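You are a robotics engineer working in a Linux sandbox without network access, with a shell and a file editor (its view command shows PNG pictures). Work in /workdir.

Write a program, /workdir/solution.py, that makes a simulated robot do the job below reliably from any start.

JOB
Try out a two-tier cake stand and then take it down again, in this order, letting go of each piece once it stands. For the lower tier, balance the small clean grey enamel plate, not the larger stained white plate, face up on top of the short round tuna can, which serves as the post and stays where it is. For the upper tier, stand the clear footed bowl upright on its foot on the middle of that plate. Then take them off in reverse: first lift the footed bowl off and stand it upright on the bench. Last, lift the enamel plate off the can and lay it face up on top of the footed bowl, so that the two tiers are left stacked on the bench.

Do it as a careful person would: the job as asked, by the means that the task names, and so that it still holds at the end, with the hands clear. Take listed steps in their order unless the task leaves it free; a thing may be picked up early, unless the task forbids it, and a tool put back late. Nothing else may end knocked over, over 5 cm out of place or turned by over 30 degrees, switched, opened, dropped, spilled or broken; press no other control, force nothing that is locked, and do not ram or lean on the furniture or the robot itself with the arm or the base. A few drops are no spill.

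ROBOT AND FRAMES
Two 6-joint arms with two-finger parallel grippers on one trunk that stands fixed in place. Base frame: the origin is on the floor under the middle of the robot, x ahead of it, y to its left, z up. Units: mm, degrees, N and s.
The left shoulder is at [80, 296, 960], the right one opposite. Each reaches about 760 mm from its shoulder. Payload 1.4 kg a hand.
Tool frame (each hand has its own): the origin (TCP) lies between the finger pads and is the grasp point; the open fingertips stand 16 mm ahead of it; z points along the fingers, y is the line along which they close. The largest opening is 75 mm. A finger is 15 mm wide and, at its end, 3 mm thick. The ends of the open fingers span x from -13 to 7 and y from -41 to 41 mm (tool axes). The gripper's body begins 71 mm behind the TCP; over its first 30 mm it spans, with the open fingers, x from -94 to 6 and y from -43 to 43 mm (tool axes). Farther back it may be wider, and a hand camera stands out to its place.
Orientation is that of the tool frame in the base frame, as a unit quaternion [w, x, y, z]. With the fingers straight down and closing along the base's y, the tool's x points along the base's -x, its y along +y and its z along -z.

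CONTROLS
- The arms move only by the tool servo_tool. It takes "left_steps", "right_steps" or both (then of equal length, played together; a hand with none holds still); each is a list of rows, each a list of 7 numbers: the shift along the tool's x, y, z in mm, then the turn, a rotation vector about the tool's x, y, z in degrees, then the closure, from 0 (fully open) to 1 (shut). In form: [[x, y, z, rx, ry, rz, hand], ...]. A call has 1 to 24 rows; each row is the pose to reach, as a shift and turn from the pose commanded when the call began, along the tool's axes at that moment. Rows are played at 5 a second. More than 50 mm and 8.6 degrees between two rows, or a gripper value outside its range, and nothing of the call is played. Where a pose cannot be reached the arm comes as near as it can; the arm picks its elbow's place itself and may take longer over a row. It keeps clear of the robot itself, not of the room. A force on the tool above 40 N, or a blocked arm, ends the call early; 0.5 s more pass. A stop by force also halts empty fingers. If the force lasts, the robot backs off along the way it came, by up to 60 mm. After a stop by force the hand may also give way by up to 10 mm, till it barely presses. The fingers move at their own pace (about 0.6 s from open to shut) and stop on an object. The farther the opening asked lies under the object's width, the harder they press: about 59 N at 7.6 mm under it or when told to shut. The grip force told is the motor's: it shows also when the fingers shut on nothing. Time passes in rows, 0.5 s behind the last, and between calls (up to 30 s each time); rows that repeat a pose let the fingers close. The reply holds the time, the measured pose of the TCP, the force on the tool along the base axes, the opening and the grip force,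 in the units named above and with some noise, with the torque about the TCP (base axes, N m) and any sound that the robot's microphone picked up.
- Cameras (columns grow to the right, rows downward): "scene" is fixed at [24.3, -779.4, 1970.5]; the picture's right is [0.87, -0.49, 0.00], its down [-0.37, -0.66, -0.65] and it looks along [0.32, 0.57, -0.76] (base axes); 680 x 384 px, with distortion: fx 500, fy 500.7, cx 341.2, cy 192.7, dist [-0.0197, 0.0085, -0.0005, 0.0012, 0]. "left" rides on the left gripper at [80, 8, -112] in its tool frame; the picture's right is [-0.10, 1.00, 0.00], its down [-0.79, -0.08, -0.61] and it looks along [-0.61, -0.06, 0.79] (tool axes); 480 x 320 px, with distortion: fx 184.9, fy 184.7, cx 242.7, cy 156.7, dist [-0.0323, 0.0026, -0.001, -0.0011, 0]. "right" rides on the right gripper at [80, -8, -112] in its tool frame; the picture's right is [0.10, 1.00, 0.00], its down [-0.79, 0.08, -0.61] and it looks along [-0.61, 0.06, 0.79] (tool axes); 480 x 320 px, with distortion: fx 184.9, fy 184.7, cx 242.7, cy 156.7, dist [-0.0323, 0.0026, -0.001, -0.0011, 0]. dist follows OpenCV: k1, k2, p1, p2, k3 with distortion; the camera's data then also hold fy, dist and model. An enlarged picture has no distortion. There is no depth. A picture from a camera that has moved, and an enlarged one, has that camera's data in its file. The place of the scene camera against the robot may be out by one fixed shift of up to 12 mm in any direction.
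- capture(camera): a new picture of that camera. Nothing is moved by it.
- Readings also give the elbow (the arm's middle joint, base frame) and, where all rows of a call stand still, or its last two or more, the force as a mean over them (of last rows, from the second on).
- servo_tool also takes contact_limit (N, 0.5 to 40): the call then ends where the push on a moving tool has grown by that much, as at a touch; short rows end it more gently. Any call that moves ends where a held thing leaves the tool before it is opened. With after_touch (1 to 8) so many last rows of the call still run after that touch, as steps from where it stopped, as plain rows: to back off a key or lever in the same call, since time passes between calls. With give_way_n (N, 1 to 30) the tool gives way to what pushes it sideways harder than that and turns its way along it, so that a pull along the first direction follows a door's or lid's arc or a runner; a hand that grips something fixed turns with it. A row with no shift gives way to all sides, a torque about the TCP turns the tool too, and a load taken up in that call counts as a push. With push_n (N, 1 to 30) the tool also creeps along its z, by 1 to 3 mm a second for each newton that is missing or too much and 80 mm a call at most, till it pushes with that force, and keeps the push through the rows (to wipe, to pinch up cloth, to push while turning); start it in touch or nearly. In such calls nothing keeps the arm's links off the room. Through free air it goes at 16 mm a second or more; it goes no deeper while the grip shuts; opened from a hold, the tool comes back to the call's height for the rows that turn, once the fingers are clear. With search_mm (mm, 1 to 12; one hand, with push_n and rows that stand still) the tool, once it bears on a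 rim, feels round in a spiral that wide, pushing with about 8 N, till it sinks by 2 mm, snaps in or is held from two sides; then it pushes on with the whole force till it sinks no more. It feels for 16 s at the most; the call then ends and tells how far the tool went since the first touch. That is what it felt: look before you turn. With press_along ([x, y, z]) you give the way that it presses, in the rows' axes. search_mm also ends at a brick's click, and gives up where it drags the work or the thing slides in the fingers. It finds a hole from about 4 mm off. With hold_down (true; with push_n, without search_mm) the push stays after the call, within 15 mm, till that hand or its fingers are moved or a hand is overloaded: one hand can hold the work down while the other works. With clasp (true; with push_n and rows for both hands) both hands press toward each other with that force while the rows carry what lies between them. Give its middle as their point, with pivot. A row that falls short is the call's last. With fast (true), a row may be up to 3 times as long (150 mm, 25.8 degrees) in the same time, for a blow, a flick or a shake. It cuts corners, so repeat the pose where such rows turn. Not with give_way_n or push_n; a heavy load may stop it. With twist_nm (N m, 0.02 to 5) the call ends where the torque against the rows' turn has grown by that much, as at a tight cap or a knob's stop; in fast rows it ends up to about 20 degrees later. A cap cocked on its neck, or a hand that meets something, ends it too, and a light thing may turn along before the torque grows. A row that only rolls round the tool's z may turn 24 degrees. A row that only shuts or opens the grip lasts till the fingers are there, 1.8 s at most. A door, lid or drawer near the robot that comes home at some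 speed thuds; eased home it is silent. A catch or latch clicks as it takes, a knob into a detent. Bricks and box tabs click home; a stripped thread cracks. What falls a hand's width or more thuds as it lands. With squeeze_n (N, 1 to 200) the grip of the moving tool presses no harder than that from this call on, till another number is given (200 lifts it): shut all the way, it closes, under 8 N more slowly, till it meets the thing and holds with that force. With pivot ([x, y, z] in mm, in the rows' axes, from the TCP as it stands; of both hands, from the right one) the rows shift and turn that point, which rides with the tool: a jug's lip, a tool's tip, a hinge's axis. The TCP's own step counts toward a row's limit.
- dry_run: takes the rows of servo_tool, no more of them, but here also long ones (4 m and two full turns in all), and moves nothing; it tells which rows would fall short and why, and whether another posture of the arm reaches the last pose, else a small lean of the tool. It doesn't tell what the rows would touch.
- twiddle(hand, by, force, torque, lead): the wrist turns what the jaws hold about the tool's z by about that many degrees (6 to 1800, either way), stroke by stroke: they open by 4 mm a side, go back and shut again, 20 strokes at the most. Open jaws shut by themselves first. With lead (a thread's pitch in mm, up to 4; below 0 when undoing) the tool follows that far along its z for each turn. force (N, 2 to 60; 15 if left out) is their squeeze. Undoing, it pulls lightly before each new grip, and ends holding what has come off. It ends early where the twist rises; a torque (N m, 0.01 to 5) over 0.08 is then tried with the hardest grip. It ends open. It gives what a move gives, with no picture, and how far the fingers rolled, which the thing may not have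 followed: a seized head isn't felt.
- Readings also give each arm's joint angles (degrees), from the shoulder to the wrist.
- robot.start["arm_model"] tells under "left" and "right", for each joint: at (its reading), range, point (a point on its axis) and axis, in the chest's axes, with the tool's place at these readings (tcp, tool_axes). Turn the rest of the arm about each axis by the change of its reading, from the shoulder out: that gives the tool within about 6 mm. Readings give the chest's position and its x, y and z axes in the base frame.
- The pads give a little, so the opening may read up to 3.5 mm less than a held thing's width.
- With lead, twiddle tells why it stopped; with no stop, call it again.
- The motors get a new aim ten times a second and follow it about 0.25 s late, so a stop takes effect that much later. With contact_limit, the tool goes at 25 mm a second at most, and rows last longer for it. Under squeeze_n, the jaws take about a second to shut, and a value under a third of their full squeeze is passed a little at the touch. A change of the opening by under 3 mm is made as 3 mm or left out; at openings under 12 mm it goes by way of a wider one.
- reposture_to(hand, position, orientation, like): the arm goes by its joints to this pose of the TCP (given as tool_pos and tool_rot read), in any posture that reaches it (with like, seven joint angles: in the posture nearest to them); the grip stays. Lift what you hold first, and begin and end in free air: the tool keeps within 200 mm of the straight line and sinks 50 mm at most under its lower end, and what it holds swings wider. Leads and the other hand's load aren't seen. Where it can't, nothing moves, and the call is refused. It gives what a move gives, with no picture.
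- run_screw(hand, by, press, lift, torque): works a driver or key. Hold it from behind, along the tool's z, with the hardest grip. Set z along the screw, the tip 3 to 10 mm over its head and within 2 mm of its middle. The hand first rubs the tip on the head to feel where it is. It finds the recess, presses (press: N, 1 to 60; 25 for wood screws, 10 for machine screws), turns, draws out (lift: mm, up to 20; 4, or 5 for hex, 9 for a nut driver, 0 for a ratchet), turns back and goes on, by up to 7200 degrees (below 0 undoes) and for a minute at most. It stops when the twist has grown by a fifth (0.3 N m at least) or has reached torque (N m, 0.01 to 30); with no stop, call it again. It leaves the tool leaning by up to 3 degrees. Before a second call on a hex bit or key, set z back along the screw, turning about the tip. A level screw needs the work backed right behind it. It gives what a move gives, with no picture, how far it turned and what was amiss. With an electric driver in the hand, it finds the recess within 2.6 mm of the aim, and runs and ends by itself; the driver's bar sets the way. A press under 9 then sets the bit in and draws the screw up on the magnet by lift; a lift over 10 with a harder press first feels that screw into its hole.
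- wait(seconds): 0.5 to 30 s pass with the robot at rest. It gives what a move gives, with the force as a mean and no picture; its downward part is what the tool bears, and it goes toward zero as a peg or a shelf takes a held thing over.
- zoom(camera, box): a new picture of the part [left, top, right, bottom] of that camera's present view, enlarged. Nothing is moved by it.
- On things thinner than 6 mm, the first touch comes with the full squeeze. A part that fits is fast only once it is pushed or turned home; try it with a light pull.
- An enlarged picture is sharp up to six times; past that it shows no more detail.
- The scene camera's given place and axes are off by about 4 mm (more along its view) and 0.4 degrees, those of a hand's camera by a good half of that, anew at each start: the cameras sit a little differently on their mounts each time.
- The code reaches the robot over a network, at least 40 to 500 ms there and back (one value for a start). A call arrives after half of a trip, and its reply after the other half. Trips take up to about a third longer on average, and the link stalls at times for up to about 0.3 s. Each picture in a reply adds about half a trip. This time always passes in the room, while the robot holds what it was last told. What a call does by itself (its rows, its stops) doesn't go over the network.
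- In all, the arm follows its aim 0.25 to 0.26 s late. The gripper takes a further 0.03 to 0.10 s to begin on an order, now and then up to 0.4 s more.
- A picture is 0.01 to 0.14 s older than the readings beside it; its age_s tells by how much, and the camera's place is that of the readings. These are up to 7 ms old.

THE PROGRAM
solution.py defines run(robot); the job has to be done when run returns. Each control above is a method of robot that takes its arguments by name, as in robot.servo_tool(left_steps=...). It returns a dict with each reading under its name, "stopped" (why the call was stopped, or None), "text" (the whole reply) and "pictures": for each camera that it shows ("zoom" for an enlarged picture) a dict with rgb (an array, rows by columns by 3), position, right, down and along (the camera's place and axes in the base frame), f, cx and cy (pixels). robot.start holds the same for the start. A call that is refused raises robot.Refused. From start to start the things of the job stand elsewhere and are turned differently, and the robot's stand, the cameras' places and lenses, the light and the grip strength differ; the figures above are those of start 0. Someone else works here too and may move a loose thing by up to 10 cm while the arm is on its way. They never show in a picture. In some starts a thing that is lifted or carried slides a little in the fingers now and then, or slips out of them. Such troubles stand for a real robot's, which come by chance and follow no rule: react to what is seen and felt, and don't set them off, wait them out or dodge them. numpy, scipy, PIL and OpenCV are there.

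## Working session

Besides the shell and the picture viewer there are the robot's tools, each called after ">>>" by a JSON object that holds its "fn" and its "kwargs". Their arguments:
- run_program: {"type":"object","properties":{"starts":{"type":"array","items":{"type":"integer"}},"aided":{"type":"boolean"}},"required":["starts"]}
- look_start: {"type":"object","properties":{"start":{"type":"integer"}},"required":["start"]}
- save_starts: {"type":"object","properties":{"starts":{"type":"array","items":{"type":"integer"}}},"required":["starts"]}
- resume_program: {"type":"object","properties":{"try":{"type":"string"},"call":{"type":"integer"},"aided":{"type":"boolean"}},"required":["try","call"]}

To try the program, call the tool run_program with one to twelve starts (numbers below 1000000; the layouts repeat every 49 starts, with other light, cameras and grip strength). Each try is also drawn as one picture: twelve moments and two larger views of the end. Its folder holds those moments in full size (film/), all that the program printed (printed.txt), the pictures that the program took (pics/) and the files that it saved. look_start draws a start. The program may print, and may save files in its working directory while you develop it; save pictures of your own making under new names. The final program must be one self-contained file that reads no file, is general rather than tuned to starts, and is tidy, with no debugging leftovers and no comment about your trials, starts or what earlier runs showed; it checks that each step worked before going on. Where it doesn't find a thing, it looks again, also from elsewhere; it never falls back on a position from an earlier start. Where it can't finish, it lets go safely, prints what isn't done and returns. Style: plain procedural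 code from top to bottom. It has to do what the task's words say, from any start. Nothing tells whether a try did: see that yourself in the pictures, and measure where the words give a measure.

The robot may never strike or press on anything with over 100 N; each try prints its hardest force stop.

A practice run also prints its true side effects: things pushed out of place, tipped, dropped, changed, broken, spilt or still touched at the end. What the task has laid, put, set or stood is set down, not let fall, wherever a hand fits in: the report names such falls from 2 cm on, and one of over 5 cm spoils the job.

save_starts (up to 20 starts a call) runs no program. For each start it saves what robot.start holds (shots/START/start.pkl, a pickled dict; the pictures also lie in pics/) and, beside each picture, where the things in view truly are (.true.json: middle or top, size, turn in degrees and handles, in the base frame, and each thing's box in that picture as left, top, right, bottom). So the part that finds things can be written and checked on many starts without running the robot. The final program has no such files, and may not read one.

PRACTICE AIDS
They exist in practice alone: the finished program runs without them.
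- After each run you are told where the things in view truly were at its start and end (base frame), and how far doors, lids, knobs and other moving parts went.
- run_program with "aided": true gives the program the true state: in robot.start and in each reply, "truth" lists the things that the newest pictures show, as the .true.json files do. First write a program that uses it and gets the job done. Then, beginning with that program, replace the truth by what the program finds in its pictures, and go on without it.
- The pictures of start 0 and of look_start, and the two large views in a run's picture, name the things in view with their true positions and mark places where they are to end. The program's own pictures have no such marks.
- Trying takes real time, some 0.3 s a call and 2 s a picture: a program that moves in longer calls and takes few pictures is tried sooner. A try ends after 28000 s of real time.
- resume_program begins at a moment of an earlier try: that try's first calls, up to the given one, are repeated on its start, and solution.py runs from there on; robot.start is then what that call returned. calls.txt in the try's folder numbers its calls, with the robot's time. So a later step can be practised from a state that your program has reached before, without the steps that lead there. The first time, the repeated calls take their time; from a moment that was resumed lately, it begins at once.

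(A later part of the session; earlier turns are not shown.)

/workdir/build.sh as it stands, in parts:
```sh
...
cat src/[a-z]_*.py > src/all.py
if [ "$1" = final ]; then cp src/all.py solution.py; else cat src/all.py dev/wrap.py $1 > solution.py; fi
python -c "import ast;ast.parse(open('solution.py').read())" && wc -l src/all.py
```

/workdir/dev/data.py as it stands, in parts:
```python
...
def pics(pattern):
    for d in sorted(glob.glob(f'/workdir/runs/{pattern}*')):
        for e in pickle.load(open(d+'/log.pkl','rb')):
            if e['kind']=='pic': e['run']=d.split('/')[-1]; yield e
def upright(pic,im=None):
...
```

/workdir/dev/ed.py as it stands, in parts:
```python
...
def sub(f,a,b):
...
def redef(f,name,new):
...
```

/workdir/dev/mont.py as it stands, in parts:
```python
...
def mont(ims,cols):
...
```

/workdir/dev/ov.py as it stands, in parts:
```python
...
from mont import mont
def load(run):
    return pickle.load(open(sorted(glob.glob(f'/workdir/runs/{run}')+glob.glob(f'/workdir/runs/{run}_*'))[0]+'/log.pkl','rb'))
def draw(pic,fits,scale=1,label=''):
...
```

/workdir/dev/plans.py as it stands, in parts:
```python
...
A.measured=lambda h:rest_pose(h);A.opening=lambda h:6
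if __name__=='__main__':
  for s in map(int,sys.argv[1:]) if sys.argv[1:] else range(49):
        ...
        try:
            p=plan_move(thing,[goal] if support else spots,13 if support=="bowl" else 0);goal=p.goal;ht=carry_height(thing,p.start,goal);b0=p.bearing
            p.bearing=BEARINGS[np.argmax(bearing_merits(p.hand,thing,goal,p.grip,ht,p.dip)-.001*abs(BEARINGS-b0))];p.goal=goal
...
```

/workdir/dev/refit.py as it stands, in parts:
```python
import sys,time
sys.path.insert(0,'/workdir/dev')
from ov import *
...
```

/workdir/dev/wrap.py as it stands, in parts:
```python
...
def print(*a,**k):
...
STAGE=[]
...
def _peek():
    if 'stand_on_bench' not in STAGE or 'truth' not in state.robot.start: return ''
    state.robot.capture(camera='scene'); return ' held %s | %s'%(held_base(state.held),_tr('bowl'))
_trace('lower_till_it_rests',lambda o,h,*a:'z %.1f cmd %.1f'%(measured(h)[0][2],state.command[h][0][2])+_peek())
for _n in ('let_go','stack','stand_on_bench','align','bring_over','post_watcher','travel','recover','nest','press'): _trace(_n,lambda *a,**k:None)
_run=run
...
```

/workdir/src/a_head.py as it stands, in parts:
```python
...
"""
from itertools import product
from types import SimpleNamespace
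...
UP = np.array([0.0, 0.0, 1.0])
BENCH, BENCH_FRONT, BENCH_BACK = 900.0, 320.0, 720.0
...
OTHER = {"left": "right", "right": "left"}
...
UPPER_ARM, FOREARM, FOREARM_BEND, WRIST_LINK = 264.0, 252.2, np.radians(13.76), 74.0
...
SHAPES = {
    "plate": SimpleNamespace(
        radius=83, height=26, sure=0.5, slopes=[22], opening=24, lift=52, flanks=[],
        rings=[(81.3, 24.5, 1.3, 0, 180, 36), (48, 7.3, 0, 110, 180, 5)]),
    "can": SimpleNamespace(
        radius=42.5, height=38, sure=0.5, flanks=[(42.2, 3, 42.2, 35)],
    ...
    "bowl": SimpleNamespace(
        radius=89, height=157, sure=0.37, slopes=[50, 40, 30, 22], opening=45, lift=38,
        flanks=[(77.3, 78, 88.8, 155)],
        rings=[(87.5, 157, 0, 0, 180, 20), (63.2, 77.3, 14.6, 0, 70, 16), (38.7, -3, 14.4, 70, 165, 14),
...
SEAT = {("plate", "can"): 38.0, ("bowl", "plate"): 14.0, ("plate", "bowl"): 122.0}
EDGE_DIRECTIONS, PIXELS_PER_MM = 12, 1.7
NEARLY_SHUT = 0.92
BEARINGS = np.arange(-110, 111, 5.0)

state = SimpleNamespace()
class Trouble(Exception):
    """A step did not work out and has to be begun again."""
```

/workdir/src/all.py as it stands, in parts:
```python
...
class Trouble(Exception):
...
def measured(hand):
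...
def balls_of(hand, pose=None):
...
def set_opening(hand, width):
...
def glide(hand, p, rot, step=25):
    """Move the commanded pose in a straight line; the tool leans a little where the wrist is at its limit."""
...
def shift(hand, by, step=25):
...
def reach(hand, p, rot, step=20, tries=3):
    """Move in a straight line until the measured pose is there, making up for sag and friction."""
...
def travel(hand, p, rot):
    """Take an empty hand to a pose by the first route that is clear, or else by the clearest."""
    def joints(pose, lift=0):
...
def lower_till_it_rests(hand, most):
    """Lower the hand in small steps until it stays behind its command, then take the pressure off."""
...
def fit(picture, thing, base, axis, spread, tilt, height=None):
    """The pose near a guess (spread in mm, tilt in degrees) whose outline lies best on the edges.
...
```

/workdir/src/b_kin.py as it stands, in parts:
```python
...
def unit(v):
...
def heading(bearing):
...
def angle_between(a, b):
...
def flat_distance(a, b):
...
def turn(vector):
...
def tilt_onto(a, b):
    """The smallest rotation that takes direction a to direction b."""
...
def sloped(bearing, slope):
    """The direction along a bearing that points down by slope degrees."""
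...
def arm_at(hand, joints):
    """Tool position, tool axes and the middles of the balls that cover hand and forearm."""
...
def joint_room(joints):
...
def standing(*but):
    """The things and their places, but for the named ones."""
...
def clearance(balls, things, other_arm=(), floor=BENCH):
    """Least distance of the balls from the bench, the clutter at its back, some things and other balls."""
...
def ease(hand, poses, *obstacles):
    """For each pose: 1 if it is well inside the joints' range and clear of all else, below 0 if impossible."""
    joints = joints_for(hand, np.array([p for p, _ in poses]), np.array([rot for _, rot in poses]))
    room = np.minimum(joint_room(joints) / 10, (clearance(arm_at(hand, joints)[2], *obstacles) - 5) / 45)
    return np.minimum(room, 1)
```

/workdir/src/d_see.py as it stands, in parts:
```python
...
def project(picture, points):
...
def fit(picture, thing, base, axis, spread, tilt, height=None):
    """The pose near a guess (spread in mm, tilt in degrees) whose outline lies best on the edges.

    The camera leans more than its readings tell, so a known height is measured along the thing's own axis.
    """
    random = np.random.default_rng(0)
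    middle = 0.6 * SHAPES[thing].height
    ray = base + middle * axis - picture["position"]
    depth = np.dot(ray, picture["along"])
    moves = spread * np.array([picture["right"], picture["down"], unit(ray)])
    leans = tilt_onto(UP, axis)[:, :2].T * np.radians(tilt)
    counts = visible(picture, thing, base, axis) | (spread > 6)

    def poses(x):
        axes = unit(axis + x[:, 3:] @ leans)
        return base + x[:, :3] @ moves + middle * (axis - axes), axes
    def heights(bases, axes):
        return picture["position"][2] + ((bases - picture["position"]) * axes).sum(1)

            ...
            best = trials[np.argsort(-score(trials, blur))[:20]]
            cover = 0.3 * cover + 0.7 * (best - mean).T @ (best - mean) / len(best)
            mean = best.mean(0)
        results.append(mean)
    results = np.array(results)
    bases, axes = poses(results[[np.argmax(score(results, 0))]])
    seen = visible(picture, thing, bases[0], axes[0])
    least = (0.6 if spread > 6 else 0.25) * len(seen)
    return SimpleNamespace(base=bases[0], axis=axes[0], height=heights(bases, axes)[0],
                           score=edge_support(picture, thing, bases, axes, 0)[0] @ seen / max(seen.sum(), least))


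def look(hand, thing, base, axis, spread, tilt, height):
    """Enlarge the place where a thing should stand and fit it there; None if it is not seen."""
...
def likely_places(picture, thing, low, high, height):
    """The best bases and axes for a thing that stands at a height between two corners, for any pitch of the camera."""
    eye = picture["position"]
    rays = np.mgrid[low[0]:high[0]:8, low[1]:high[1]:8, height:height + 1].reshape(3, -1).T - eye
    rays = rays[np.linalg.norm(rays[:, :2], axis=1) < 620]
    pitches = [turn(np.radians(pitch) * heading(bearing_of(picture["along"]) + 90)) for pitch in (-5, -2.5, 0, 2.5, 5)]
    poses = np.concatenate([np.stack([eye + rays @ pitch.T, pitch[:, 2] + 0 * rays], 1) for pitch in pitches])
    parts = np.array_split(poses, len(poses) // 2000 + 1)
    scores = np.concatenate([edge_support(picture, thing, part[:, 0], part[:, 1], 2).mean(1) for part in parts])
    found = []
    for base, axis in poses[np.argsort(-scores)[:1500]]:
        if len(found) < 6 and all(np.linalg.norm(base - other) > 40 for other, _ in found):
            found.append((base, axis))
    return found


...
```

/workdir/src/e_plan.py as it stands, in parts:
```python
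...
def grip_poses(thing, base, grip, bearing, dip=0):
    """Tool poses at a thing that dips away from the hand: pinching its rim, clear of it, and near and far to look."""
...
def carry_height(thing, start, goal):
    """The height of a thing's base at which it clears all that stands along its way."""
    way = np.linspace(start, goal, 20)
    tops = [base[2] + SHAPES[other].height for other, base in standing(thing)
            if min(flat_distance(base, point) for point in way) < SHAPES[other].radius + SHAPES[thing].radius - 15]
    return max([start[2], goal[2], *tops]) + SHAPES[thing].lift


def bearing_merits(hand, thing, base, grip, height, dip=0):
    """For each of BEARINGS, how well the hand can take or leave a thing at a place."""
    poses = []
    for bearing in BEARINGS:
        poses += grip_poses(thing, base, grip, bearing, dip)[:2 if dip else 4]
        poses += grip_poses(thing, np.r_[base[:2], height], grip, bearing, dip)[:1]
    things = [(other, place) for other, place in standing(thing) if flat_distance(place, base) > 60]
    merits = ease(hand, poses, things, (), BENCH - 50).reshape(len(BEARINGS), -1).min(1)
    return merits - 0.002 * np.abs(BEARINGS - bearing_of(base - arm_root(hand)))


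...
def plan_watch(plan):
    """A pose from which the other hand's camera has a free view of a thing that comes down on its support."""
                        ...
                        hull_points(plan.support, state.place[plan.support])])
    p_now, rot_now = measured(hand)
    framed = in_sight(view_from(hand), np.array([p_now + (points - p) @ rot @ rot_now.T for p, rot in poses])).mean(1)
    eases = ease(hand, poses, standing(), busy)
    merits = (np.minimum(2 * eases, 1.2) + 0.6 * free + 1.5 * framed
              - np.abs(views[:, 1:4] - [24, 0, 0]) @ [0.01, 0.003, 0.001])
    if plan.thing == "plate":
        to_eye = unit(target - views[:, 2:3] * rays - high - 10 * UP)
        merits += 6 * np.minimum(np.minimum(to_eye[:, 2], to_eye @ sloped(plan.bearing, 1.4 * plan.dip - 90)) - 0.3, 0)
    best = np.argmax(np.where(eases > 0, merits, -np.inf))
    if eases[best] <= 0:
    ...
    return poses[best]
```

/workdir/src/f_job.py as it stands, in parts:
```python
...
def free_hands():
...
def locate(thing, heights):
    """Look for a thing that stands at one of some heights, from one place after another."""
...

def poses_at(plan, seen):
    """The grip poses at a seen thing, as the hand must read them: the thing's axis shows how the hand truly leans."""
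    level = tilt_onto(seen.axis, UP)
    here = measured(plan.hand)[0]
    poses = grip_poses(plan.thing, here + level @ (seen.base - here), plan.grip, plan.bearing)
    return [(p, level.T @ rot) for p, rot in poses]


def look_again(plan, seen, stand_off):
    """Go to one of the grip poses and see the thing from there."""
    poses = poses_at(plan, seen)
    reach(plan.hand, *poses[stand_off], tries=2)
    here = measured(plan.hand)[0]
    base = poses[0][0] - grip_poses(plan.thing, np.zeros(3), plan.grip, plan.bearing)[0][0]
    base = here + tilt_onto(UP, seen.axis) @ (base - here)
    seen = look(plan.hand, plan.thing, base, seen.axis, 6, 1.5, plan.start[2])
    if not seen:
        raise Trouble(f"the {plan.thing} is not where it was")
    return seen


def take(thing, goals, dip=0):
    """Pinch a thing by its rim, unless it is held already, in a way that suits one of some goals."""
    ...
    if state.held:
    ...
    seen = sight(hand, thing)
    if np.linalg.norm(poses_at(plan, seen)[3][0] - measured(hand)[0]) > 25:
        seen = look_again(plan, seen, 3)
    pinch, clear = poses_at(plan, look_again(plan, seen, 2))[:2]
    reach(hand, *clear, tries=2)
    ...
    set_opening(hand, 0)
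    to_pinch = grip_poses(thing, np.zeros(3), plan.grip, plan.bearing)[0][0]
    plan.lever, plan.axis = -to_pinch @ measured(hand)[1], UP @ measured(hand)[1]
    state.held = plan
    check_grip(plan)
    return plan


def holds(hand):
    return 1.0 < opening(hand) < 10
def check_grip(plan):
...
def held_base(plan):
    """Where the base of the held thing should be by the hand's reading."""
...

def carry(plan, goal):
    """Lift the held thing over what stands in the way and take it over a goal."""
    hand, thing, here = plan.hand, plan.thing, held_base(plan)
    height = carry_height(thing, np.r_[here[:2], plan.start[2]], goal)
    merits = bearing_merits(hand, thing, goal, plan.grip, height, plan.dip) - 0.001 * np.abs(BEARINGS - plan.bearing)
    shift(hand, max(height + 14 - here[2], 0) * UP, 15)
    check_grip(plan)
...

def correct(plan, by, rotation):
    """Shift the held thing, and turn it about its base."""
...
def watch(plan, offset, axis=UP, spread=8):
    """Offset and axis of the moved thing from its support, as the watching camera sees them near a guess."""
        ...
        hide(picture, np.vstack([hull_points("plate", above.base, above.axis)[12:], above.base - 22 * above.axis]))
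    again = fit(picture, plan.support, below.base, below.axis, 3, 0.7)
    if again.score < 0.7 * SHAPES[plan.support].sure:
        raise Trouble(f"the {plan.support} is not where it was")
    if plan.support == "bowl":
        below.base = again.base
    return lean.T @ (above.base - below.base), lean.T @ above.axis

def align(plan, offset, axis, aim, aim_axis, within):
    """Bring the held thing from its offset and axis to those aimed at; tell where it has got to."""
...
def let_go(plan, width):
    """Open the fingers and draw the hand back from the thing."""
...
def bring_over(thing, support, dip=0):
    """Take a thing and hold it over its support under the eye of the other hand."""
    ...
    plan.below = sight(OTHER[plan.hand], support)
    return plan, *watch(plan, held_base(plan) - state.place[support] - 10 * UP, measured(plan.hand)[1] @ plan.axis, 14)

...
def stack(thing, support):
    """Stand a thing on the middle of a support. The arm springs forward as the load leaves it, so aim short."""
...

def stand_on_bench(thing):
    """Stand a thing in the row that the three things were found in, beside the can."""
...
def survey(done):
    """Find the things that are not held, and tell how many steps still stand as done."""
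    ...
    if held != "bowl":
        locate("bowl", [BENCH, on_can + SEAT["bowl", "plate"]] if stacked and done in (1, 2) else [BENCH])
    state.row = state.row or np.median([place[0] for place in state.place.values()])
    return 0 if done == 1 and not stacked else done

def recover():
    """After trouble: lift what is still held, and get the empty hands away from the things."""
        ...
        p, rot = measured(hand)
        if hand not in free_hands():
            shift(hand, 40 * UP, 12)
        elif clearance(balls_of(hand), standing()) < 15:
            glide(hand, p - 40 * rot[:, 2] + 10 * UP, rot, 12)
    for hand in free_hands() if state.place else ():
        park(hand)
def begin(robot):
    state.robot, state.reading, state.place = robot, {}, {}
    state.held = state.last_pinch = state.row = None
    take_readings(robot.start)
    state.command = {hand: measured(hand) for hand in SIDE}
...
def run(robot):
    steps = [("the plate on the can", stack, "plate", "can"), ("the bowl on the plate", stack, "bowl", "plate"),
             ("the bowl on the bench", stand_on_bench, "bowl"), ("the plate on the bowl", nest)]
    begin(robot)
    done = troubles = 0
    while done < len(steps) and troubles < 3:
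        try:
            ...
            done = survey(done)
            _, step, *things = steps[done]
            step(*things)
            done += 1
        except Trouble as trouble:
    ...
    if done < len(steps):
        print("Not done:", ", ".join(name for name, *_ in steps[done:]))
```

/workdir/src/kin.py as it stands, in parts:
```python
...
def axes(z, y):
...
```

>>> {"fn": "run_program", "kwargs": {"starts": [0,1,2,3], "aided": true}}

```text
start 0: the program ran to its end; ended at 282 s after 144 calls; force stops 0; side effects: none; picture: runs/031_start0/film.png
truly, at the start (base frame, mm): enamel plate middle [454.0, 226.0, 913.0], turned -85.0 degrees; can of tuna middle [429.0, -18.0, 919.0], turned -30.0 degrees; footed trifle bowl middle [465.0, -284.0, 978.0], turned -39.0 degrees; tiled bench top [760.0, 20.0, 900.0], turned -90.0 degrees; cutlery drawer middle [586.0, -305.0, 746.0], slid to 0.1 (shut 0.0, open 380.0); towel drawer middle [586.0, 345.0, 746.0], slid to 0.0 (shut 0.0, open 380.0); mug middle [700.0, 320.0, 947.0], turned -120.0 degrees; mug middle [710.0, -280.0, 947.0], turned 110.0 degrees; cereal bowl middle [720.0, 100.0, 934.0], turned -90.0 degrees
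truly, at the end (base frame, mm): enamel plate middle [426.0, -20.0, 951.0], turned -101.0 degrees; can of tuna middle [429.0, -18.0, 919.0], turned -31.0 degrees; footed trifle bowl middle [424.0, -25.0, 1031.0], turned -30.0 degrees; tiled bench top [760.0, 20.0, 900.0], turned -90.0 degrees
truly, parts that move: cutlery drawer slides from 0 (shut) to 380 (open) mm: 0.1 at the start, 0.1 to 0.1 on the way, 0.1 at the end; towel drawer slides from 0 (shut) to 380 (open) mm: 0 at the start, 0 to 0 on the way, 0 at the end
[99] TROUBLE in stack : the bowl does not stand well on the plate
[122] TROUBLE in stack/bring_over/take/look_again : the bowl is not where it was
[143] TROUBLE in stack/bring_over/take/look_again : the bowl is not where it was
Not done: the bowl on the plate, the bowl on the bench, the plate on the bowl
calls 144 time 282.0 cpu 102

start 1: the program ran to its end; ended at 514 s after 307 calls; force stops 0; side effects: enamel plate is still touched; trifle bowl is still touched; picture: runs/031_start1/film.png
truly, at the start (base frame, mm): enamel plate middle [522.0, 282.0, 913.0], turned 1.0 degrees; can of tuna middle [567.0, -61.0, 919.0], turned -28.0 degrees; footed trifle bowl middle [510.0, -250.0, 978.0], turned -90.0 degrees; tiled bench top [760.0, 20.0, 900.0], turned -90.0 degrees; towel drawer middle [586.0, 345.0, 746.0], slid to 0.0 (shut 0.0, open 380.0); cutlery drawer middle [586.0, -305.0, 746.0], slid to 0.1 (shut 0.0, open 380.0); mug middle [700.0, 320.0, 947.0], turned -120.0 degrees; mug middle [710.0, -280.0, 947.0], turned 110.0 degrees
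truly, at the end (base frame, mm): enamel plate middle [510.0, -202.0, 1034.0], turned 0.0 degrees; can of tuna middle [567.0, -61.0, 919.0], turned -28.0 degrees; footed trifle bowl middle [513.0, -198.0, 978.0], turned -99.0 degrees; tiled bench top [760.0, 20.0, 900.0], turned -90.0 degrees; mug middle [710.0, -280.0, 947.0], turned 110.0 degrees; cutlery drawer middle [586.0, -305.0, 746.0], slid to 0.1 (shut 0.0, open 380.0); teaspoon middle [720.0, -100.0, 907.0], turned -5.0 degrees; breakfast plate middle [750.0, -510.0, 912.0], turned -90.0 degrees; sink stopper middle [860.0, -230.0, 917.0], turned -90.0 degrees
truly, parts that move: towel drawer slides from 0 (shut) to 380 (open) mm: 0 at the start, 0 to 0 on the way, 0 at the end; cutlery drawer slides from 0 (shut) to 380 (open) mm: 0.1 at the start, 0.1 to 0.1 on the way, 0.1 at the end; toaster browning dial turns from 0 (shut) to 250 (open) degrees: 100 at the start, 100 to 100 on the way, 100 at the end; kitchen scale tare button slides from 0 (shut) to 2 (open) mm: -0 at the start, -0 to -0 on the way, -0 at the end; kettle lid turns from 0 (shut) to 82 (open) degrees: -0 at the start, -0 to -0 on the way, -0 at the end
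[32] TROUBLE in stack/bring_over/sight : the can is not where it was
[179] TROUBLE in nest/bring_over/sight : the bowl is not where it was
[305] TROUBLE in nest/lower_till_it_rests : the right hand met no support
Not done: the plate on the bowl
calls 307 time 514.3 cpu 121

start 2: the program ran to its end; ended at 626 s after 357 calls; force stops 0; side effects: none; picture: runs/031_start2/film.png
truly, at the start (base frame, mm): enamel plate middle [538.0, 322.0, 913.0], turned -6.0 degrees; can of tuna middle [496.0, 156.0, 919.0], turned -173.0 degrees; footed trifle bowl middle [557.0, -203.0, 978.0], turned -61.0 degrees; tiled bench top [810.0, 170.0, 900.0], turned -90.0 degrees; cutlery drawer middle [636.0, -155.0, 746.0], slid to 0.1 (shut 0.0, open 380.0); towel drawer middle [636.0, 495.0, 746.0], slid to 0.0 (shut 0.0, open 380.0)
truly, at the end (base frame, mm): enamel plate middle [567.0, -80.0, 1034.0], turned -19.0 degrees; can of tuna middle [496.0, 156.0, 919.0], turned -173.0 degrees; footed trifle bowl middle [569.0, -79.0, 978.0], turned -38.0 degrees; tiled bench top [810.0, 170.0, 900.0], turned -90.0 degrees
truly, parts that move: cutlery drawer slides from 0 (shut) to 380 (open) mm: 0.1 at the start, 0.1 to 0.1 on the way, 0.1 at the end; towel drawer slides from 0 (shut) to 380 (open) mm: 0 at the start, 0 to 0 on the way, 0 at the end; kitchen scale tare button slides from 0 (shut) to 2 (open) mm: -0 at the start, -0 to -0 on the way, -0 at the end
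[70] TROUBLE in stack/bring_over/take/sight : the bowl is not where it was
[90] TROUBLE in stack/bring_over/take : the bowl is not between the fingers
calls 357 time 626.0 cpu 141

start 3: the program ran to its end; ended at 430 s after 263 calls; force stops 0; side effects: enamel plate is still touched; picture: runs/031_start3/film.png
truly, at the start (base frame, mm): enamel plate middle [458.0, 186.0, 913.0], turned -16.0 degrees; can of tuna middle [424.0, -14.0, 919.0], turned 90.0 degrees; footed trifle bowl middle [515.0, -265.0, 978.0], turned -106.0 degrees; tiled bench top [760.0, 20.0, 900.0], turned -90.0 degrees; towel drawer middle [586.0, 345.0, 746.0], slid to 0.0 (shut 0.0, open 380.0); cutlery drawer middle [586.0, -305.0, 746.0], slid to 0.1 (shut 0.0, open 380.0); mug middle [700.0, 320.0, 947.0], turned -120.0 degrees; mug middle [710.0, -280.0, 947.0], turned 110.0 degrees
truly, at the end (base frame, mm): enamel plate middle [458.0, -252.0, 1055.0], turned -18.0 degrees; can of tuna middle [424.0, -14.0, 919.0], turned 90.0 degrees; footed trifle bowl middle [463.0, -258.0, 978.0], turned -95.0 degrees; tiled bench top [760.0, 20.0, 900.0], turned -90.0 degrees; mug middle [710.0, -280.0, 947.0], turned 110.0 degrees; teaspoon middle [720.0, -100.0, 907.0], turned -5.0 degrees; cutlery drawer middle [586.0, -305.0, 746.0], slid to 0.1 (shut 0.0, open 380.0)
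truly, parts that move: towel drawer slides from 0 (shut) to 380 (open) mm: 0 at the start, 0 to 0 on the way, 0 at the end; cutlery drawer slides from 0 (shut) to 380 (open) mm: 0.1 at the start, 0.1 to 0.1 on the way, 0.1 at the end
[35] TROUBLE in stack/bring_over/sight : the can is not where it was
[262] TROUBLE in nest : the left hand cannot reach that far
[262] TROUBLE in recover : the left hand cannot reach that far
Not done: the plate on the bowl
calls 263 time 430.5 cpu 112
```

```bash
cd /workdir
cat > dev/tr.sh <<'E'
#!/bin/sh
# compact trace: dev/tr.sh RUN from to
awk -v a=$2 -v b=$3 '{n=$1;gsub(/[][]/,"",n)} n+0>=a&&n+0<=b||/DEPTH/&&p{print;p=1} n+0>b{p=0}' /workdir/runs/$1/trace.txt | sed -e 's/  */ /g;s/\[ /[/g;s/\. /  /g;s/\.\]/]/g;s/  */ /g;s/ tilt / t/g;s/lower_till_it_rests/lower/;s/| plate 0/p/;s/| bowl 0/b/;s/ plate 0\./ p./;s/ bowl 0\./ b./;s/ can 0\./ c./' | grep -v "^Beginning" | cut -c1-130
E
chmod +x dev/tr.sh; dev/tr.sh 031_start0 60 143; echo; grep -A1 -h "lower_till" runs/031_start[123]/trace.txt | grep bowlyaw | sed 's/  */ /g' | cut -d'|' -f3 | paste - - - | cut -c1-200 >/dev/null; for s in 1 2 3; do echo S$s; grep -h -B1 DEPTH runs/031_start$s/trace.txt | grep -v '^--' | paste - - | sed -e 's/  */ /g;s/.*TRUE/TRUE/'; done
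```

```text
[64] sight right bowl [471.1 -283.4 900 ] lean 0.6 h 898| 0.51 | bowl c[465 -284 978] t0 z900.0
[67] look_again 0.56 lean 1.2 h 896
[72] take w 2.7
[74] carry w 2.5 bearing 20
[74] plan_watch left bearing -75 slope 22 dist 300
[78] sight left plate [440.7 -23.6 938 ] lean 2.3 h 942| 0.71 | plate c[428 -23 951] t0 z938.0
[79] watch [24.6 -4.6 76.3] t1.7 b.45 p.67 | TRUE [25 -0 74] t2 err [-1 -4 3]
[82] watch [2.4 -1.2 38.7] t0.9 b.54 p.67 | TRUE [1 3 37] t0 err [2 -4 2]
[84] watch [-5.7 0.8 21.5] t0.6 b.51 p.66 | TRUE [-7 2 20] t1 err [1 -1 2]
[86] watch [-4.2 -2.1 22.1] t0.4 b.50 p.65 | TRUE [-5 2 21] t1 err [1 -4 2]
[94] lower z 1088.9 cmd 1086.3
[95] watch [3.8 10.1 19.8] t4.4 b.48 p.68 | TRUE [3 10 18] t5 err [1 0 2]
[99] watch [3 7.1 17.2] t10.2 b.52 p.75 | TRUE [3 8 16] t11 err [0 -1 1]
[99] TROUBLE in stack : the bowl does not stand well on the plate
[105] locate plate [441.5 -12.4 938 ] p.70 | plate c[426 -20 951] t0 z938.0
[114] locate bowl [448.9 -9.4 952 ] b.49 | bowl c[424 -25 1031] t11 z935.0
[114] plan_move bowl right side -1 slope 50 bearing 20.0 merit 1.59
[119] sight right bowl [416.2 -28.2 952 ] lean 5.6 h 944| 0.39 | bowl c[424 -25 1031] t11 z935.0
[122] TROUBLE in stack/bring_over/take/look_again : the bowl is not where it was
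[126] locate plate [441.5 -12.6 938 ] p.71 | plate c[426 -20 951] t0 z938.0
[135] locate bowl [449.2 -9 952 ] b.48 | bowl c[424 -25 1031] t11 z935.0
[135] plan_move bowl right side -1 slope 50 bearing 20.0 merit 1.56
[140] sight right bowl [416.1 -28.1 952 ] lean 5.8 h 943| 0.40 | bowl c[424 -25 1031] t11 z935.0
[143] TROUBLE in stack/bring_over/take/look_again : the bowl is not where it was

S1
TRUE [ -7. -3. 124.] tilt 14 err [ 1. -1. -4.] bowlyaw -104	DEPTH [ -0.2 -2.1 144.6] 10.0
TRUE [ -6. -1. 123.] tilt 14 err [ 0. -1. -3.] bowlyaw -104	DEPTH [ 0.2 -0.1 144.3] 16.0
TRUE [ -7. -2. 121.] tilt 14 err [ 0. -1. -4.] bowlyaw -104	DEPTH [ -1. -1. 141.5] 22.0
TRUE [ -6. -4. 121.] tilt 15 err [ 0. -2. -4.] bowlyaw -103	DEPTH [ 0. -2.4 140.6] 28.0
S2
TRUE [ -4. 2. 124.] tilt 13 err [ 1. 3. -5.] bowlyaw -38	DEPTH [ 1.7 1.1 143. ] -35.0
TRUE [ -3. 4. 125.] tilt 14 err [ 2. -0. -1.] bowlyaw -36	DEPTH [ 5. 0.3 147.9] -29.0
TRUE [ -6. 4. 121.] tilt 15 err [-1. 0. -1.] bowlyaw -36	DEPTH [ -0.9 2.1 144.1] -23.0
TRUE [ -8. 2. 118.] tilt 15 err [-1. 1. -0.] bowlyaw -38	DEPTH [ -2.5 1.1 141.7] -17.0
TRUE [ -8. 2. 122.] tilt 15 err [ 1. 0. -1.] bowlyaw -36	DEPTH [ -1.1 0.8 145.3] -11.0
S3
TRUE [ -5. 6. 121.] tilt 15 err [ 1. -3. -3.] bowlyaw -96	DEPTH [ -0.8 -3. 142.5] -55.0
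TRUE [ -3. 2. 125.] tilt 16 err [-2. -0. -0.] bowlyaw -94	DEPTH [ -1.3 -2.7 148.9] -49.0
TRUE [ -6. 6. 124.] tilt 16 err [-1. 0. 2.] bowlyaw -94	DEPTH [ -1.8 2.1 149.6] -43.0
```

```bash
cd /workdir && dev/tr.sh 031_start1 272 310 | tail -5; dev/tr.sh 031_start2 325 360| tail -6; dev/tr.sh 031_start3 255 262 | tail -4; grep -h "held" runs/031_start[123]/trace.txt | sed 's/  */ /g' | cut -c1-140;  dev/tr.sh 031_start2 62 110 | grep -v watch; for s in 1 2 3; do grep -A2 "lower_till" runs/031_start$s/trace.txt | grep "bowl 0.*plate 0" | tail -1 | sed 's/  */ /g'; done
```

```text
[285] watch [-13.3 -8 130.3] t17.6 p.80 b.59 | TRUE [-12 -7 135] t18 err [-1 -1 -5] bowlyaw -101
[287] watch [-13.4 -7 132.3] t17.3 p.79 b.59 | TRUE [-12 -5 138] t17 err [-1 -2 -6] bowlyaw -101
[290] watch [-7.9 -8.1 143.3] t17.8 p.81 b.57 | TRUE [-6 -6 149] t18 err [-2 -2 -6] bowlyaw -101
[292] watch [-8.3 -6 142.1] t17.9 p.81 b.57 | TRUE [-7 -4 148] t18 err [-1 -2 -6] bowlyaw -101
[305] TROUBLE in nest/lower : the right hand met no support
[330] lower z 1061.1 cmd 1059.1
[331] watch [-7.7 2.1 121.3] t15.7 p.77 b.59 | TRUE [-8 2 122] t15 err [1 0 -1] bowlyaw -36
DEPTH [-1.1 0.8 145.3] -11.0
[335] watch [-7.7 1.2 121.7] t13.2 p.80 b.60 | TRUE [-7 2 123] t13 err [-1 -0 -1] bowlyaw -38
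[351] lower z 1053.3 cmd 1050.8
[353] watch [-3.5 -1.2 119.8] t7.0 p.81 b.57 | TRUE [-3 -2 122] t7 err [-0 0 -2] bowlyaw -38
DEPTH [-1.8 2.1 149.6] -43.0
[262] watch [-8.9 11.3 141.3] t18.0 p.70 b.52 | TRUE [-8 9 142] t19 err [-1 3 -1] bowlyaw -95
[262] TROUBLE in nest : the left hand cannot reach that far
[262] TROUBLE in recover : the left hand cannot reach that far
[137] carry w 5.9 bearing 0 held [ 519.7 -298.7 1011.3] | bowl c[ 533. -282. 1093.] t12 z998.0
[150] lower_till_it_rests z 1044.6 cmd 1042.4 held [ 528.7 -296.7 906.5] | bowl c[ 539. -280. 989.] t13 z889.0
[183] carry w 4.8 bearing 25 held [ 539.7 -86.2 1000.8] | bowl c[ 547. -77. 1072.] t4 z986.0
[198] lower_till_it_rests z 1049.1 cmd 1046.8 held [549.4 -81.1 911. ] | bowl c[552. -74. 985.] t7 z895.0
[143] carry w 2.6 bearing 10 held [ 448.2 -253.5 1013.4] | bowl c[ 458. -249. 1094.] t2 z1012.0
[157] lower_till_it_rests z 1038.9 cmd 1036.6 held [ 446.9 -252.5 900.1] | bowl c[ 455. -249. 981.] t3 z897.0
[62] locate plate [510 156.6 938 ] p.84 | plate c[497 153 951] t0 z938.0
[65] locate bowl [561.1 -207 900 ] b.60 | bowl c[557 -203 978] t0 z900.0
[65] plan_move bowl right side -1 slope 22 bearing 20.0 merit 0.89
[70] TROUBLE in stack/bring_over/take/sight : the bowl is not where it was
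[74] locate plate [509.9 157.3 938 ] p.83 | plate c[497 153 951] t0 z938.0
[77] locate bowl [627.6 -194.4 900 ] b.59 | bowl c[623 -188 978] t0 z900.0
[77] plan_move bowl right side -1 slope 22 bearing 10.0 merit 0.88
[82] sight right bowl [621 -182.8 900 ] lean 1.7 h 906| 0.58 | bowl c[623 -188 978] t0 z900.0
[85] look_again 0.66 lean 2.6 h 899
[90] TROUBLE in stack/bring_over/take : the bowl is not between the fingers
[96] locate plate [510 157.4 938 ] p.83 | plate c[497 153 951] t0 z938.0
[99] locate bowl [597.4 -216.3 900 ] b.54 | bowl c[593 -211 978] t0 z900.0
[99] plan_move bowl right side -1 slope 22 bearing 25.0 merit 0.89
[104] sight right bowl [586.8 -210.5 900 ] lean 1.9 h 909| 0.60 | bowl c[593 -211 978] t0 z900.0
[107] look_again 0.61 lean 2.8 h 903
[112] watch [ 4.7 6.1 17.3] tilt 7.2 | bowl 0.46 plate 0.66 | TRUE [ 2. 7. 15.] tilt 8 err [ 2. -1. 2.]
[156] watch [ 2.1 6.6 19.3] tilt 3.9 | bowl 0.49 plate 0.62 | TRUE [ 3. 2. 15.] tilt 5 err [-1. 4. 5.]
[118] watch [ 1.4 3.9 17.9] tilt 3.0 | bowl 0.48 plate 0.57 | TRUE [-1. 2. 15.] tilt 4 err [2. 2. 3.]
```

```bash
cd /workdir && python dev/ov.py c4 s0.7 031_start1 29 30 31 32 177 178 179 031_start3 35
```

```text
(no output)
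```

View /workdir/view/z.png

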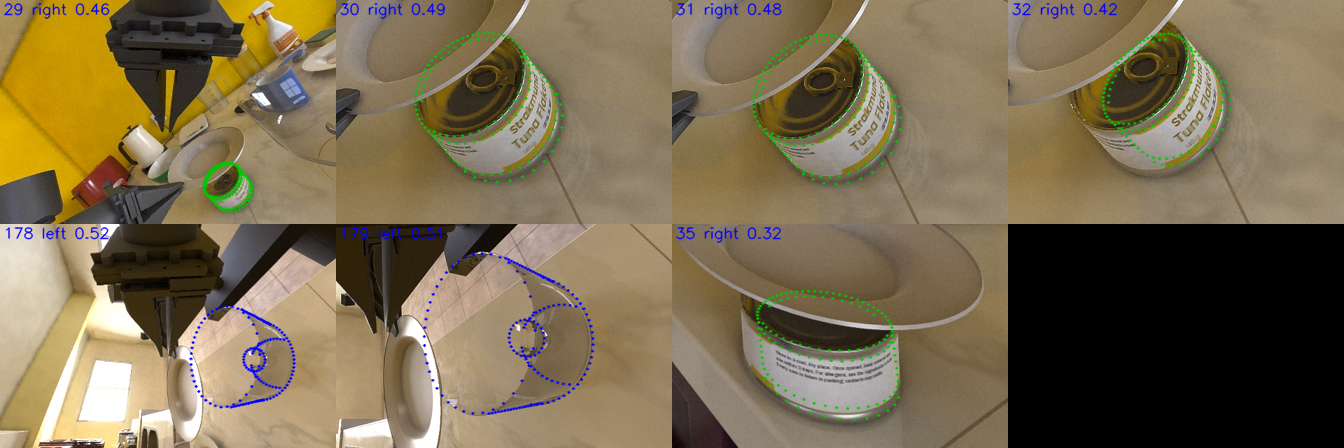

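```bash
cd /workdir && python - <<'E'
exec(open('dev/ed.py').read())
f='src/a_head.py'
sub(f,'opening=24, lift=52, flanks=[],','opening=24, flanks=[],')
sub(f,'''opening=45, lift=38,
        flanks=[(77.3, 78, 88.8, 155)],''','''opening=45, flanks=[(77.3, 78, 88.8, 155)],''')
sub(f,'NEARLY_SHUT = 0.92\n','NEARLY_SHUT = 0.92\nDIP, PLATE_TOP = 18.0, 25.0\n')
f='src/b_kin.py'
sub(f,'''    room = np.minimum(joint_room(joints) / 10, (clearance(arm_at(hand, joints)[2], *obstacles) - 5) / 45)
    return np.minimum(room, 1)''','''    bend = joints[:, 2] - FOREARM_BEND + np.pi / 2
    spare_reach = np.where(bend > 0, (UPPER_ARM + FOREARM) * (1 - np.cos(bend / 2)), 250 * bend)
    gap = clearance(arm_at(hand, joints)[2], *obstacles)
    return np.minimum(np.min([joint_room(joints) / 10, (spare_reach - 8) / 35, (gap - 5) / 45], 0), 1)''')
f='src/e_plan.py'
sub(f,'+ SHAPES[thing].lift','+ 40')
sub(f,'''    return merits - 0.002''','''    if dip:
        merits = np.min([np.roll(merits, steps) for steps in range(-2, 3)], 0)
    return merits - 0.002''')
sub(f,'sloped(plan.bearing, 1.4 * plan.dip - 90)','sloped(plan.bearing, plan.dip - 90)')
f='src/d_see.py'
sub(f,'''    The camera leans more than its readings tell, so a known height is measured along the thing's own axis.''','''    The camera leans more than its readings tell, so the thing's own axis has to show which way is up.''')
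sub(f,'''        return picture["position"][2] + ((bases - picture["position"]) * axes).sum(1)''','''        return picture["position"][2] + ((bases - picture["position"]) * unit(axes - slant)).sum(1)''')
sub(f,'''    middle = 0.6 * SHAPES[thing].height
    ray =''','''    middle, slant = 0.6 * SHAPES[thing].height, state.axis[thing] - UP
    ray =''')
sub(f,'axis=axes[0], height=heights(bases, axes)[0],','axis=axes[0], up=unit(axes[0] - slant), height=heights(bases, axes)[0],')
sub(f,'''    poses = np.concatenate([np.stack([eye + rays @ pitch.T, pitch[:, 2] + 0 * rays], 1) for pitch in pitches])''','''    poses = np.concatenate([np.stack([eye + rays @ m.T, m @ state.axis[thing] + 0 * rays], 1) for m in pitches])''')
f='src/f_job.py'
redef(f,'poses_at','''def poses_at(plan, seen):
    """The base of a seen thing and the grip poses at it, as the hand must read them, given how it truly leans."""
    level, here = tilt_onto(seen.up, UP), measured(plan.hand)[0]
    base, slant = here + level @ (seen.base - here), tilt_onto(UP, state.axis[plan.thing])
    poses = grip_poses(plan.thing, np.zeros(3), plan.grip, plan.bearing)
    return base, [(base + slant @ p, level.T @ slant @ rot) for p, rot in poses]
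''')
redef(f,'look_again','''def look_again(plan, seen, stand_off):
    """Go to one of the grip poses and see the thing from there."""
    base, poses = poses_at(plan, seen)
    reach(plan.hand, *poses[stand_off], tries=2)
    here = measured(plan.hand)[0]
    seen = look(plan.hand, plan.thing, here + tilt_onto(UP, seen.up) @ (base - here), seen.axis, 6, 1.5, plan.start[2])
    if not seen:
        raise Trouble(f"the {plan.thing} is not where it was")
    return seen
''')
sub(f,'poses_at(plan, seen)[3][0]','poses_at(plan, seen)[1][3][0]')
sub(f,'pinch, clear = poses_at(plan, look_again(plan, seen, 2))[:2]','base, (pinch, clear, *_) = poses_at(plan, look_again(plan, seen, 2))')
sub(f,'''    to_pinch = grip_poses(thing, np.zeros(3), plan.grip, plan.bearing)[0][0]
    plan.lever, plan.axis = -to_pinch @ measured(hand)[1], UP @ measured(hand)[1]
    state.held = plan
    check_grip(plan)
''','''    plan.lever, plan.axis = np.array([base - pinch[0], state.axis[thing]]) @ measured(hand)[1]
    state.held = plan
    check_grip(plan)
    state.axis[thing] = UP
''')
sub(f,'''def carry(plan, goal):''','''def held_axis(plan):
    return measured(plan.hand)[1] @ plan.axis


def carry(plan, goal):''')
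sub(f,'''    check_grip(plan)
    p, rot = state.command[hand]
''','''    check_grip(plan)
    if angle_between(held_axis(plan), UP) > 3:
        correct(plan, np.zeros(3), tilt_onto(held_axis(plan), UP))
    p, rot = state.command[hand]
''')
sub(f,'''    again = fit(picture, plan.support, below.base, below.axis, 3, 0.7)
    if again.score < 0.7 * SHAPES[plan.support].sure:
        raise Trouble(f"the {plan.support} is not where it was")
    if plan.support == "bowl":
        below.base = again.base
''','''    if fit(picture, plan.support, below.base, below.axis, 3, 0.7).score < 0.7 * SHAPES[plan.support].sure:
        raise Trouble(f"the {plan.support} is not where it was")
''')
sub(f,'''    carry(plan, goal)
    travel(OTHER[plan.hand], *plan_watch(plan))
''','''    carry(plan, goal)
    if support == "can":
        shift(plan.hand, 40 * UP, 15)
        state.place[thing] = held_base(plan)
    travel(OTHER[plan.hand], *plan_watch(plan))
''')
sub(f,'measured(plan.hand)[1] @ plan.axis, 14)','held_axis(plan), 14)')
redef(f,'stack','''def plate_on_can():
    """The arm springs forward as the can takes the load, so the plate is aimed a little short."""
    seat = SEAT["plate", "can"] * UP
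    plan, offset, axis = bring_over("plate", "can")
    offset, axis = align(plan, offset, axis, seat + 22 * UP, UP, 5)
    align(plan, offset, axis, seat + 8 * UP - 4 * heading(plan.bearing), UP, 2.5)
    lower_till_it_rests(plan.hand, 40)
    release_on_seat(plan, *watch(plan, seat), 13, 6)


def bowl_on_plate():
    """A push on its rim would tip the bowl, so it is lowered only until the camera sees it seated."""
    seat = SEAT["bowl", "plate"] * UP
    plan, offset, axis = bring_over("bowl", "plate")
    offset, axis = align(plan, offset, axis, seat + 27 * UP, UP, 5)
    for _ in range(3):
        offset, axis = align(plan, offset, axis, seat + 7 * UP, UP, 2.5)
        correct(plan, (seat[2] - 1 - offset[2]) * UP, np.eye(3))
        offset, axis = watch(plan, seat, UP, 6)
        if np.linalg.norm(offset - seat) < 5:
            break
    release_on_seat(plan, offset, axis, 10, 8)


def release_on_seat(plan, offset, axis, most_offset, most_tilt):
    """Let go of a thing that has come down on its support, and see that it stands in the middle and upright."""
    thing, support = plan.thing, plan.support
    seat = SEAT[thing, support] * UP
    if offset[2] > seat[2] + 12 or flat_distance(offset, seat) > 1.5 * most_offset:
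        raise Trouble(f"the {thing} has not come down on the {support}")
    let_go(plan, SHAPES[thing].opening)
    offset, axis = watch(plan, seat)
    state.place[thing] = state.place[support] + np.r_[offset[:2], seat[2]]
    state.axis[thing] = axis if angle_between(axis, UP) > 2.5 else UP
    if flat_distance(offset, seat) > most_offset or angle_between(axis, UP) > most_tilt:
        raise Trouble(f"the {thing} does not stand well on the {support}")
''')
redef(f,'stand_on_bench','''def bowl_on_bench():
    """Stand the bowl in the row that the three things were found in, well to one side of the can."""
    sides = [y for y in state.place["can"][1] + np.array([230, -230]) if abs(y) < 370]
    plan = take("bowl", [np.array([state.row, y, BENCH]) for y in sides])
    carry(plan, plan.goal)
    shift(plan.hand, (BENCH + 32 - held_base(plan)[2]) * UP, 15)
    lower_till_it_rests(plan.hand, 70)
    let_go(plan, SHAPES["bowl"].opening)
''')
redef(f,'nest','''def wedge(plan, offset, axis, bearing):
    """Turn the dipped plate to a bearing and lower it until it lodges in the mouth of the bowl."""
    swing, dipped = turn(np.radians(bearing - plan.bearing) * UP), sloped(bearing, DIP - 90)
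    aim = 168 * UP - PLATE_TOP * dipped - 2 * heading(bearing)
    if abs(bearing - plan.bearing) > 1:
        correct(plan, aim + 6 * UP - offset, swing)
        plan.bearing = bearing
        offset, axis = watch(plan, aim + 6 * UP, dipped)
    align(plan, offset, axis, aim, dipped, 2.5)
    lower_till_it_rests(plan.hand, 60)
    return watch(plan, 148 * UP - PLATE_TOP * dipped, sloped(bearing, DIP - 93))


def plate_on_bowl():
    """Lay the plate into the mouth of the bowl, which is barely wider than the plate.

    The lower finger cannot follow it in, so the plate goes in far edge first, lodges, and is then pressed level.
    The mouth is not quite round: the near edge passes the rim best at the bearing where the plate lodges highest.
    """
    plan, offset, axis = bring_over("plate", "bowl", DIP)
    first, dipped = plan.bearing, sloped(plan.bearing, DIP - 90)
    offset, axis = align(plan, offset, axis, 195 * UP - PLATE_TOP * dipped, dipped, 5)
    heights = {}
    for bearing in (first, first + 8.5, first - 8.5, None):
        if heights:
            shift(plan.hand, 40 * UP, 10)
            offset, axis = watch(plan, offset + 20 * UP, sloped(plan.bearing, DIP - 90))
        offset, axis = wedge(plan, offset, axis, max(heights, key=heights.get) if bearing is None else bearing)
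        height = heights[bearing] = (offset + PLATE_TOP * axis)[2]
        print("DEPTH", height, plan.bearing)
        if height > min(heights.values()) + 3.5 or (len(heights) == 3 and height > max(heights.values()) - 1):
            break
    p, rot = measured(plan.hand)
    let_go(plan, 14)
    offset, axis = watch(plan, offset, axis)
    set_opening(plan.hand, 0)
    reach(plan.hand, p + 30 * UP - 4 * heading(plan.bearing), rot)
    lower_till_it_rests(plan.hand, 70)
    shift(plan.hand, 50 * UP)
    offset, axis = watch(plan, 123 * UP, unit(axis + UP), 10)
''')
sub(f,'''    steps = [("the plate on the can", stack, "plate", "can"), ("the bowl on the plate", stack, "bowl", "plate"),
             ("the bowl on the bench", stand_on_bench, "bowl"), ("the plate on the bowl", nest)]
''','''    steps = [plate_on_can, bowl_on_plate, bowl_on_bench, plate_on_bowl]
''')
sub(f,'''            _, step, *things = steps[done]
            step(*things)
''','''            steps[done]()
''')
sub(f,'", ".join(name for name, *_ in steps[done:])','", ".join(step.__name__.replace("_", " ") for step in steps[done:])')
sub(f,'troubles < 3','troubles < 5')
sub(f,'''    state.held = state.last_pinch = state.row = None''','''    state.held = state.last_pinch = state.row = None
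    state.axis = dict.fromkeys(SHAPES, UP)''')
sub(f,'''        locate("bowl", [BENCH, on_can + SEAT["bowl", "plate"]] if stacked and done in (1, 2) else [BENCH])
''','''        locate("bowl", [BENCH, on_can + SEAT["bowl", "plate"]] if stacked and done in (1, 2) else [BENCH])
    state.axis.update({thing: UP for thing, place in standing() if place[2] == BENCH})
''')
sub(f,'''        if hand not in free_hands():
            shift(hand, 40 * UP, 12)
        elif clearance(balls_of(hand), standing()) < 15:
            glide(hand, p - 40 * rot[:, 2] + 10 * UP, rot, 12)
''','''        with suppress(Trouble):
            if hand not in free_hands():
                shift(hand, 30 * UP - 10 * heading(plan.bearing), 12)
            elif clearance(balls_of(hand), standing()) < 15:
                glide(hand, p - 40 * rot[:, 2] + 10 * UP, rot, 12)
''')
sub('src/a_head.py','from itertools','from contextlib import suppress\nfrom itertools')
sub('dev/wrap.py',"'stand_on_bench' not in STAGE","'bowl_on_bench' not in STAGE")
sub('dev/wrap.py',"'let_go','stack','stand_on_bench','align','bring_over','post_watcher','travel','recover','nest','press'","'let_go','plate_on_can','bowl_on_plate','bowl_on_bench','plate_on_bowl','wedge','align','travel','recover','survey','press'")
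sub('dev/plans.py','13 if support=="bowl"','DIP if support=="bowl"')
sub('dev/ov.py',"def load(run):","state.axis=dict.fromkeys(SHAPES,UP)\ndef load(run):")
E
./build.sh; python dev/plans.py 0 1 2 3 9 20 23 26 35 46 47
cat > dev/bowlcal.py <<'E'
# held-bowl pictures with the true pose in the picture's frame (from the plate's fit + true offset)
import sys
sys.path.insert(0,'/workdir/dev')
from refit import *
from data import upright
def held(patterns):
    D=[]
    for pat in patterns:
      for d in sorted(glob.glob(f'/workdir/runs/{pat}*')):
        L=pickle.load(open(d+'/log.pkl','rb'));k=0
        for e in L:
            if e['kind']=='pic' and e['stage'][-1:]==['watch'] and 'bowl' in e['truth'] and 'plate' in e['truth']:
                fs=[f for f in L if f['kind']=='fit' and f['n']==e['n']]
                if [f['thing'] for f in fs]!=['bowl','plate'] or e['truth']['bowl']['tilt']>3: continue
                B,P=e['truth']['bowl'],e['truth']['plate'];pf=fs[1];lean=tilt_onto(UP,pf['axis'])
                c=pf['base']+lean@(np.subtract(B['centre'],P['centre'])+13*UP)
                D.append(SimpleNamespace(e=e,k=(d[-12:],e['n']),c=c,axis=fs[0]['axis'] if B['tilt']>0 else pf['axis'],args=fs[0]['args'],lean=lean))
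    for d in D: d.base=d.c-78.5*d.axis
    return D
if __name__=='__main__':
    D=held(['030','031']);print(len(D));ims=[]
    for d in D[1::max(1,len(D)//4)][:4]:
        p=d.e['pic'];im=draw(p,[('bowl',d.base,d.axis,(0,0,255))],2.6,'')
        u,v=project(p,d.base+30*UP);k=np.argmax([p['down'][2]*-1,p['right'][2]*-1,p['down'][2],p['right'][2]])
        if k>1:u,v=480-u,320-v
        im=np.pad(im,((200,200),(200,200),(0,0)));ims.append(im[int(v*2.6)+20:int(v*2.6)+380,int(u*2.6):int(u*2.6)+400])
    cv2.imwrite('view/z.png',mont(ims,4))
E
python dev/bowlcal.py
```

```text
1005 src/all.py
 0|l-1 22 1.5 W85,29,300|r-1 40 1.3 W-105,22,300|r-1 40 1.4 y-248|r+1 22 1.4 W-115,36,300
 1|l-1 22 1.5 W50,36,300|r-1 30 1.1 W-70,22,300|r-1 30 1.1 y-291|r+1 22 1.4 W-105,29,360
 2|l+1 22 1.5 W90,29,300|r-1 22 0.0 W-60,22,300|l+1 22 0.8 y-74|r+1 22 1.5 W-115,36,300
 3|l-1 22 1.6 W85,29,300|r-1 40 1.3 W-105,22,300|r-1 40 1.4 y-244|r-1 22 1.4 W-115,36,300
 9|l-1 22 1.5 W60,29,300|r-1 22 1.0 W-70,22,300|r-1 22 1.1 y-164|r-1 22 1.4 W-110,36,300
20|l-1 22 1.5 W55,36,300|r-1 30 1.1 W-95,22,300|r-1 30 1.1 y-332|r-1 22 1.3 W-100,29,360
23|l+1 22 1.5 W65,29,300|r-1 22 -0.2 W-55,22,300|l+1 30 0.9 y337|l+1 22 1.3 W85,29,360
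26|l-1 22 1.4 W50,36,300|r-1 22 0.9 W-75,22,300|r-1 22 1.2 y-10|r+1 22 1.6 W-105,36,300
35|l+1 22 1.5 W105,43,300|l+1 22 -0.5 W30,22,300|l+1 22 1.0 y344|l+1 22 1.3 W85,29,360
46|r+1 22 1.5 W-95,29,300|r-1 22 0.0 W-50,22,300|l+1 30 0.9 y304|l+1 22 1.4 W105,29,300
47|l-1 22 1.5 W65,29,300|l+1 22 -0.2 W35,22,300|l+1 22 1.1 y-119|l-1 22 1.3 W95,36,300
31
```

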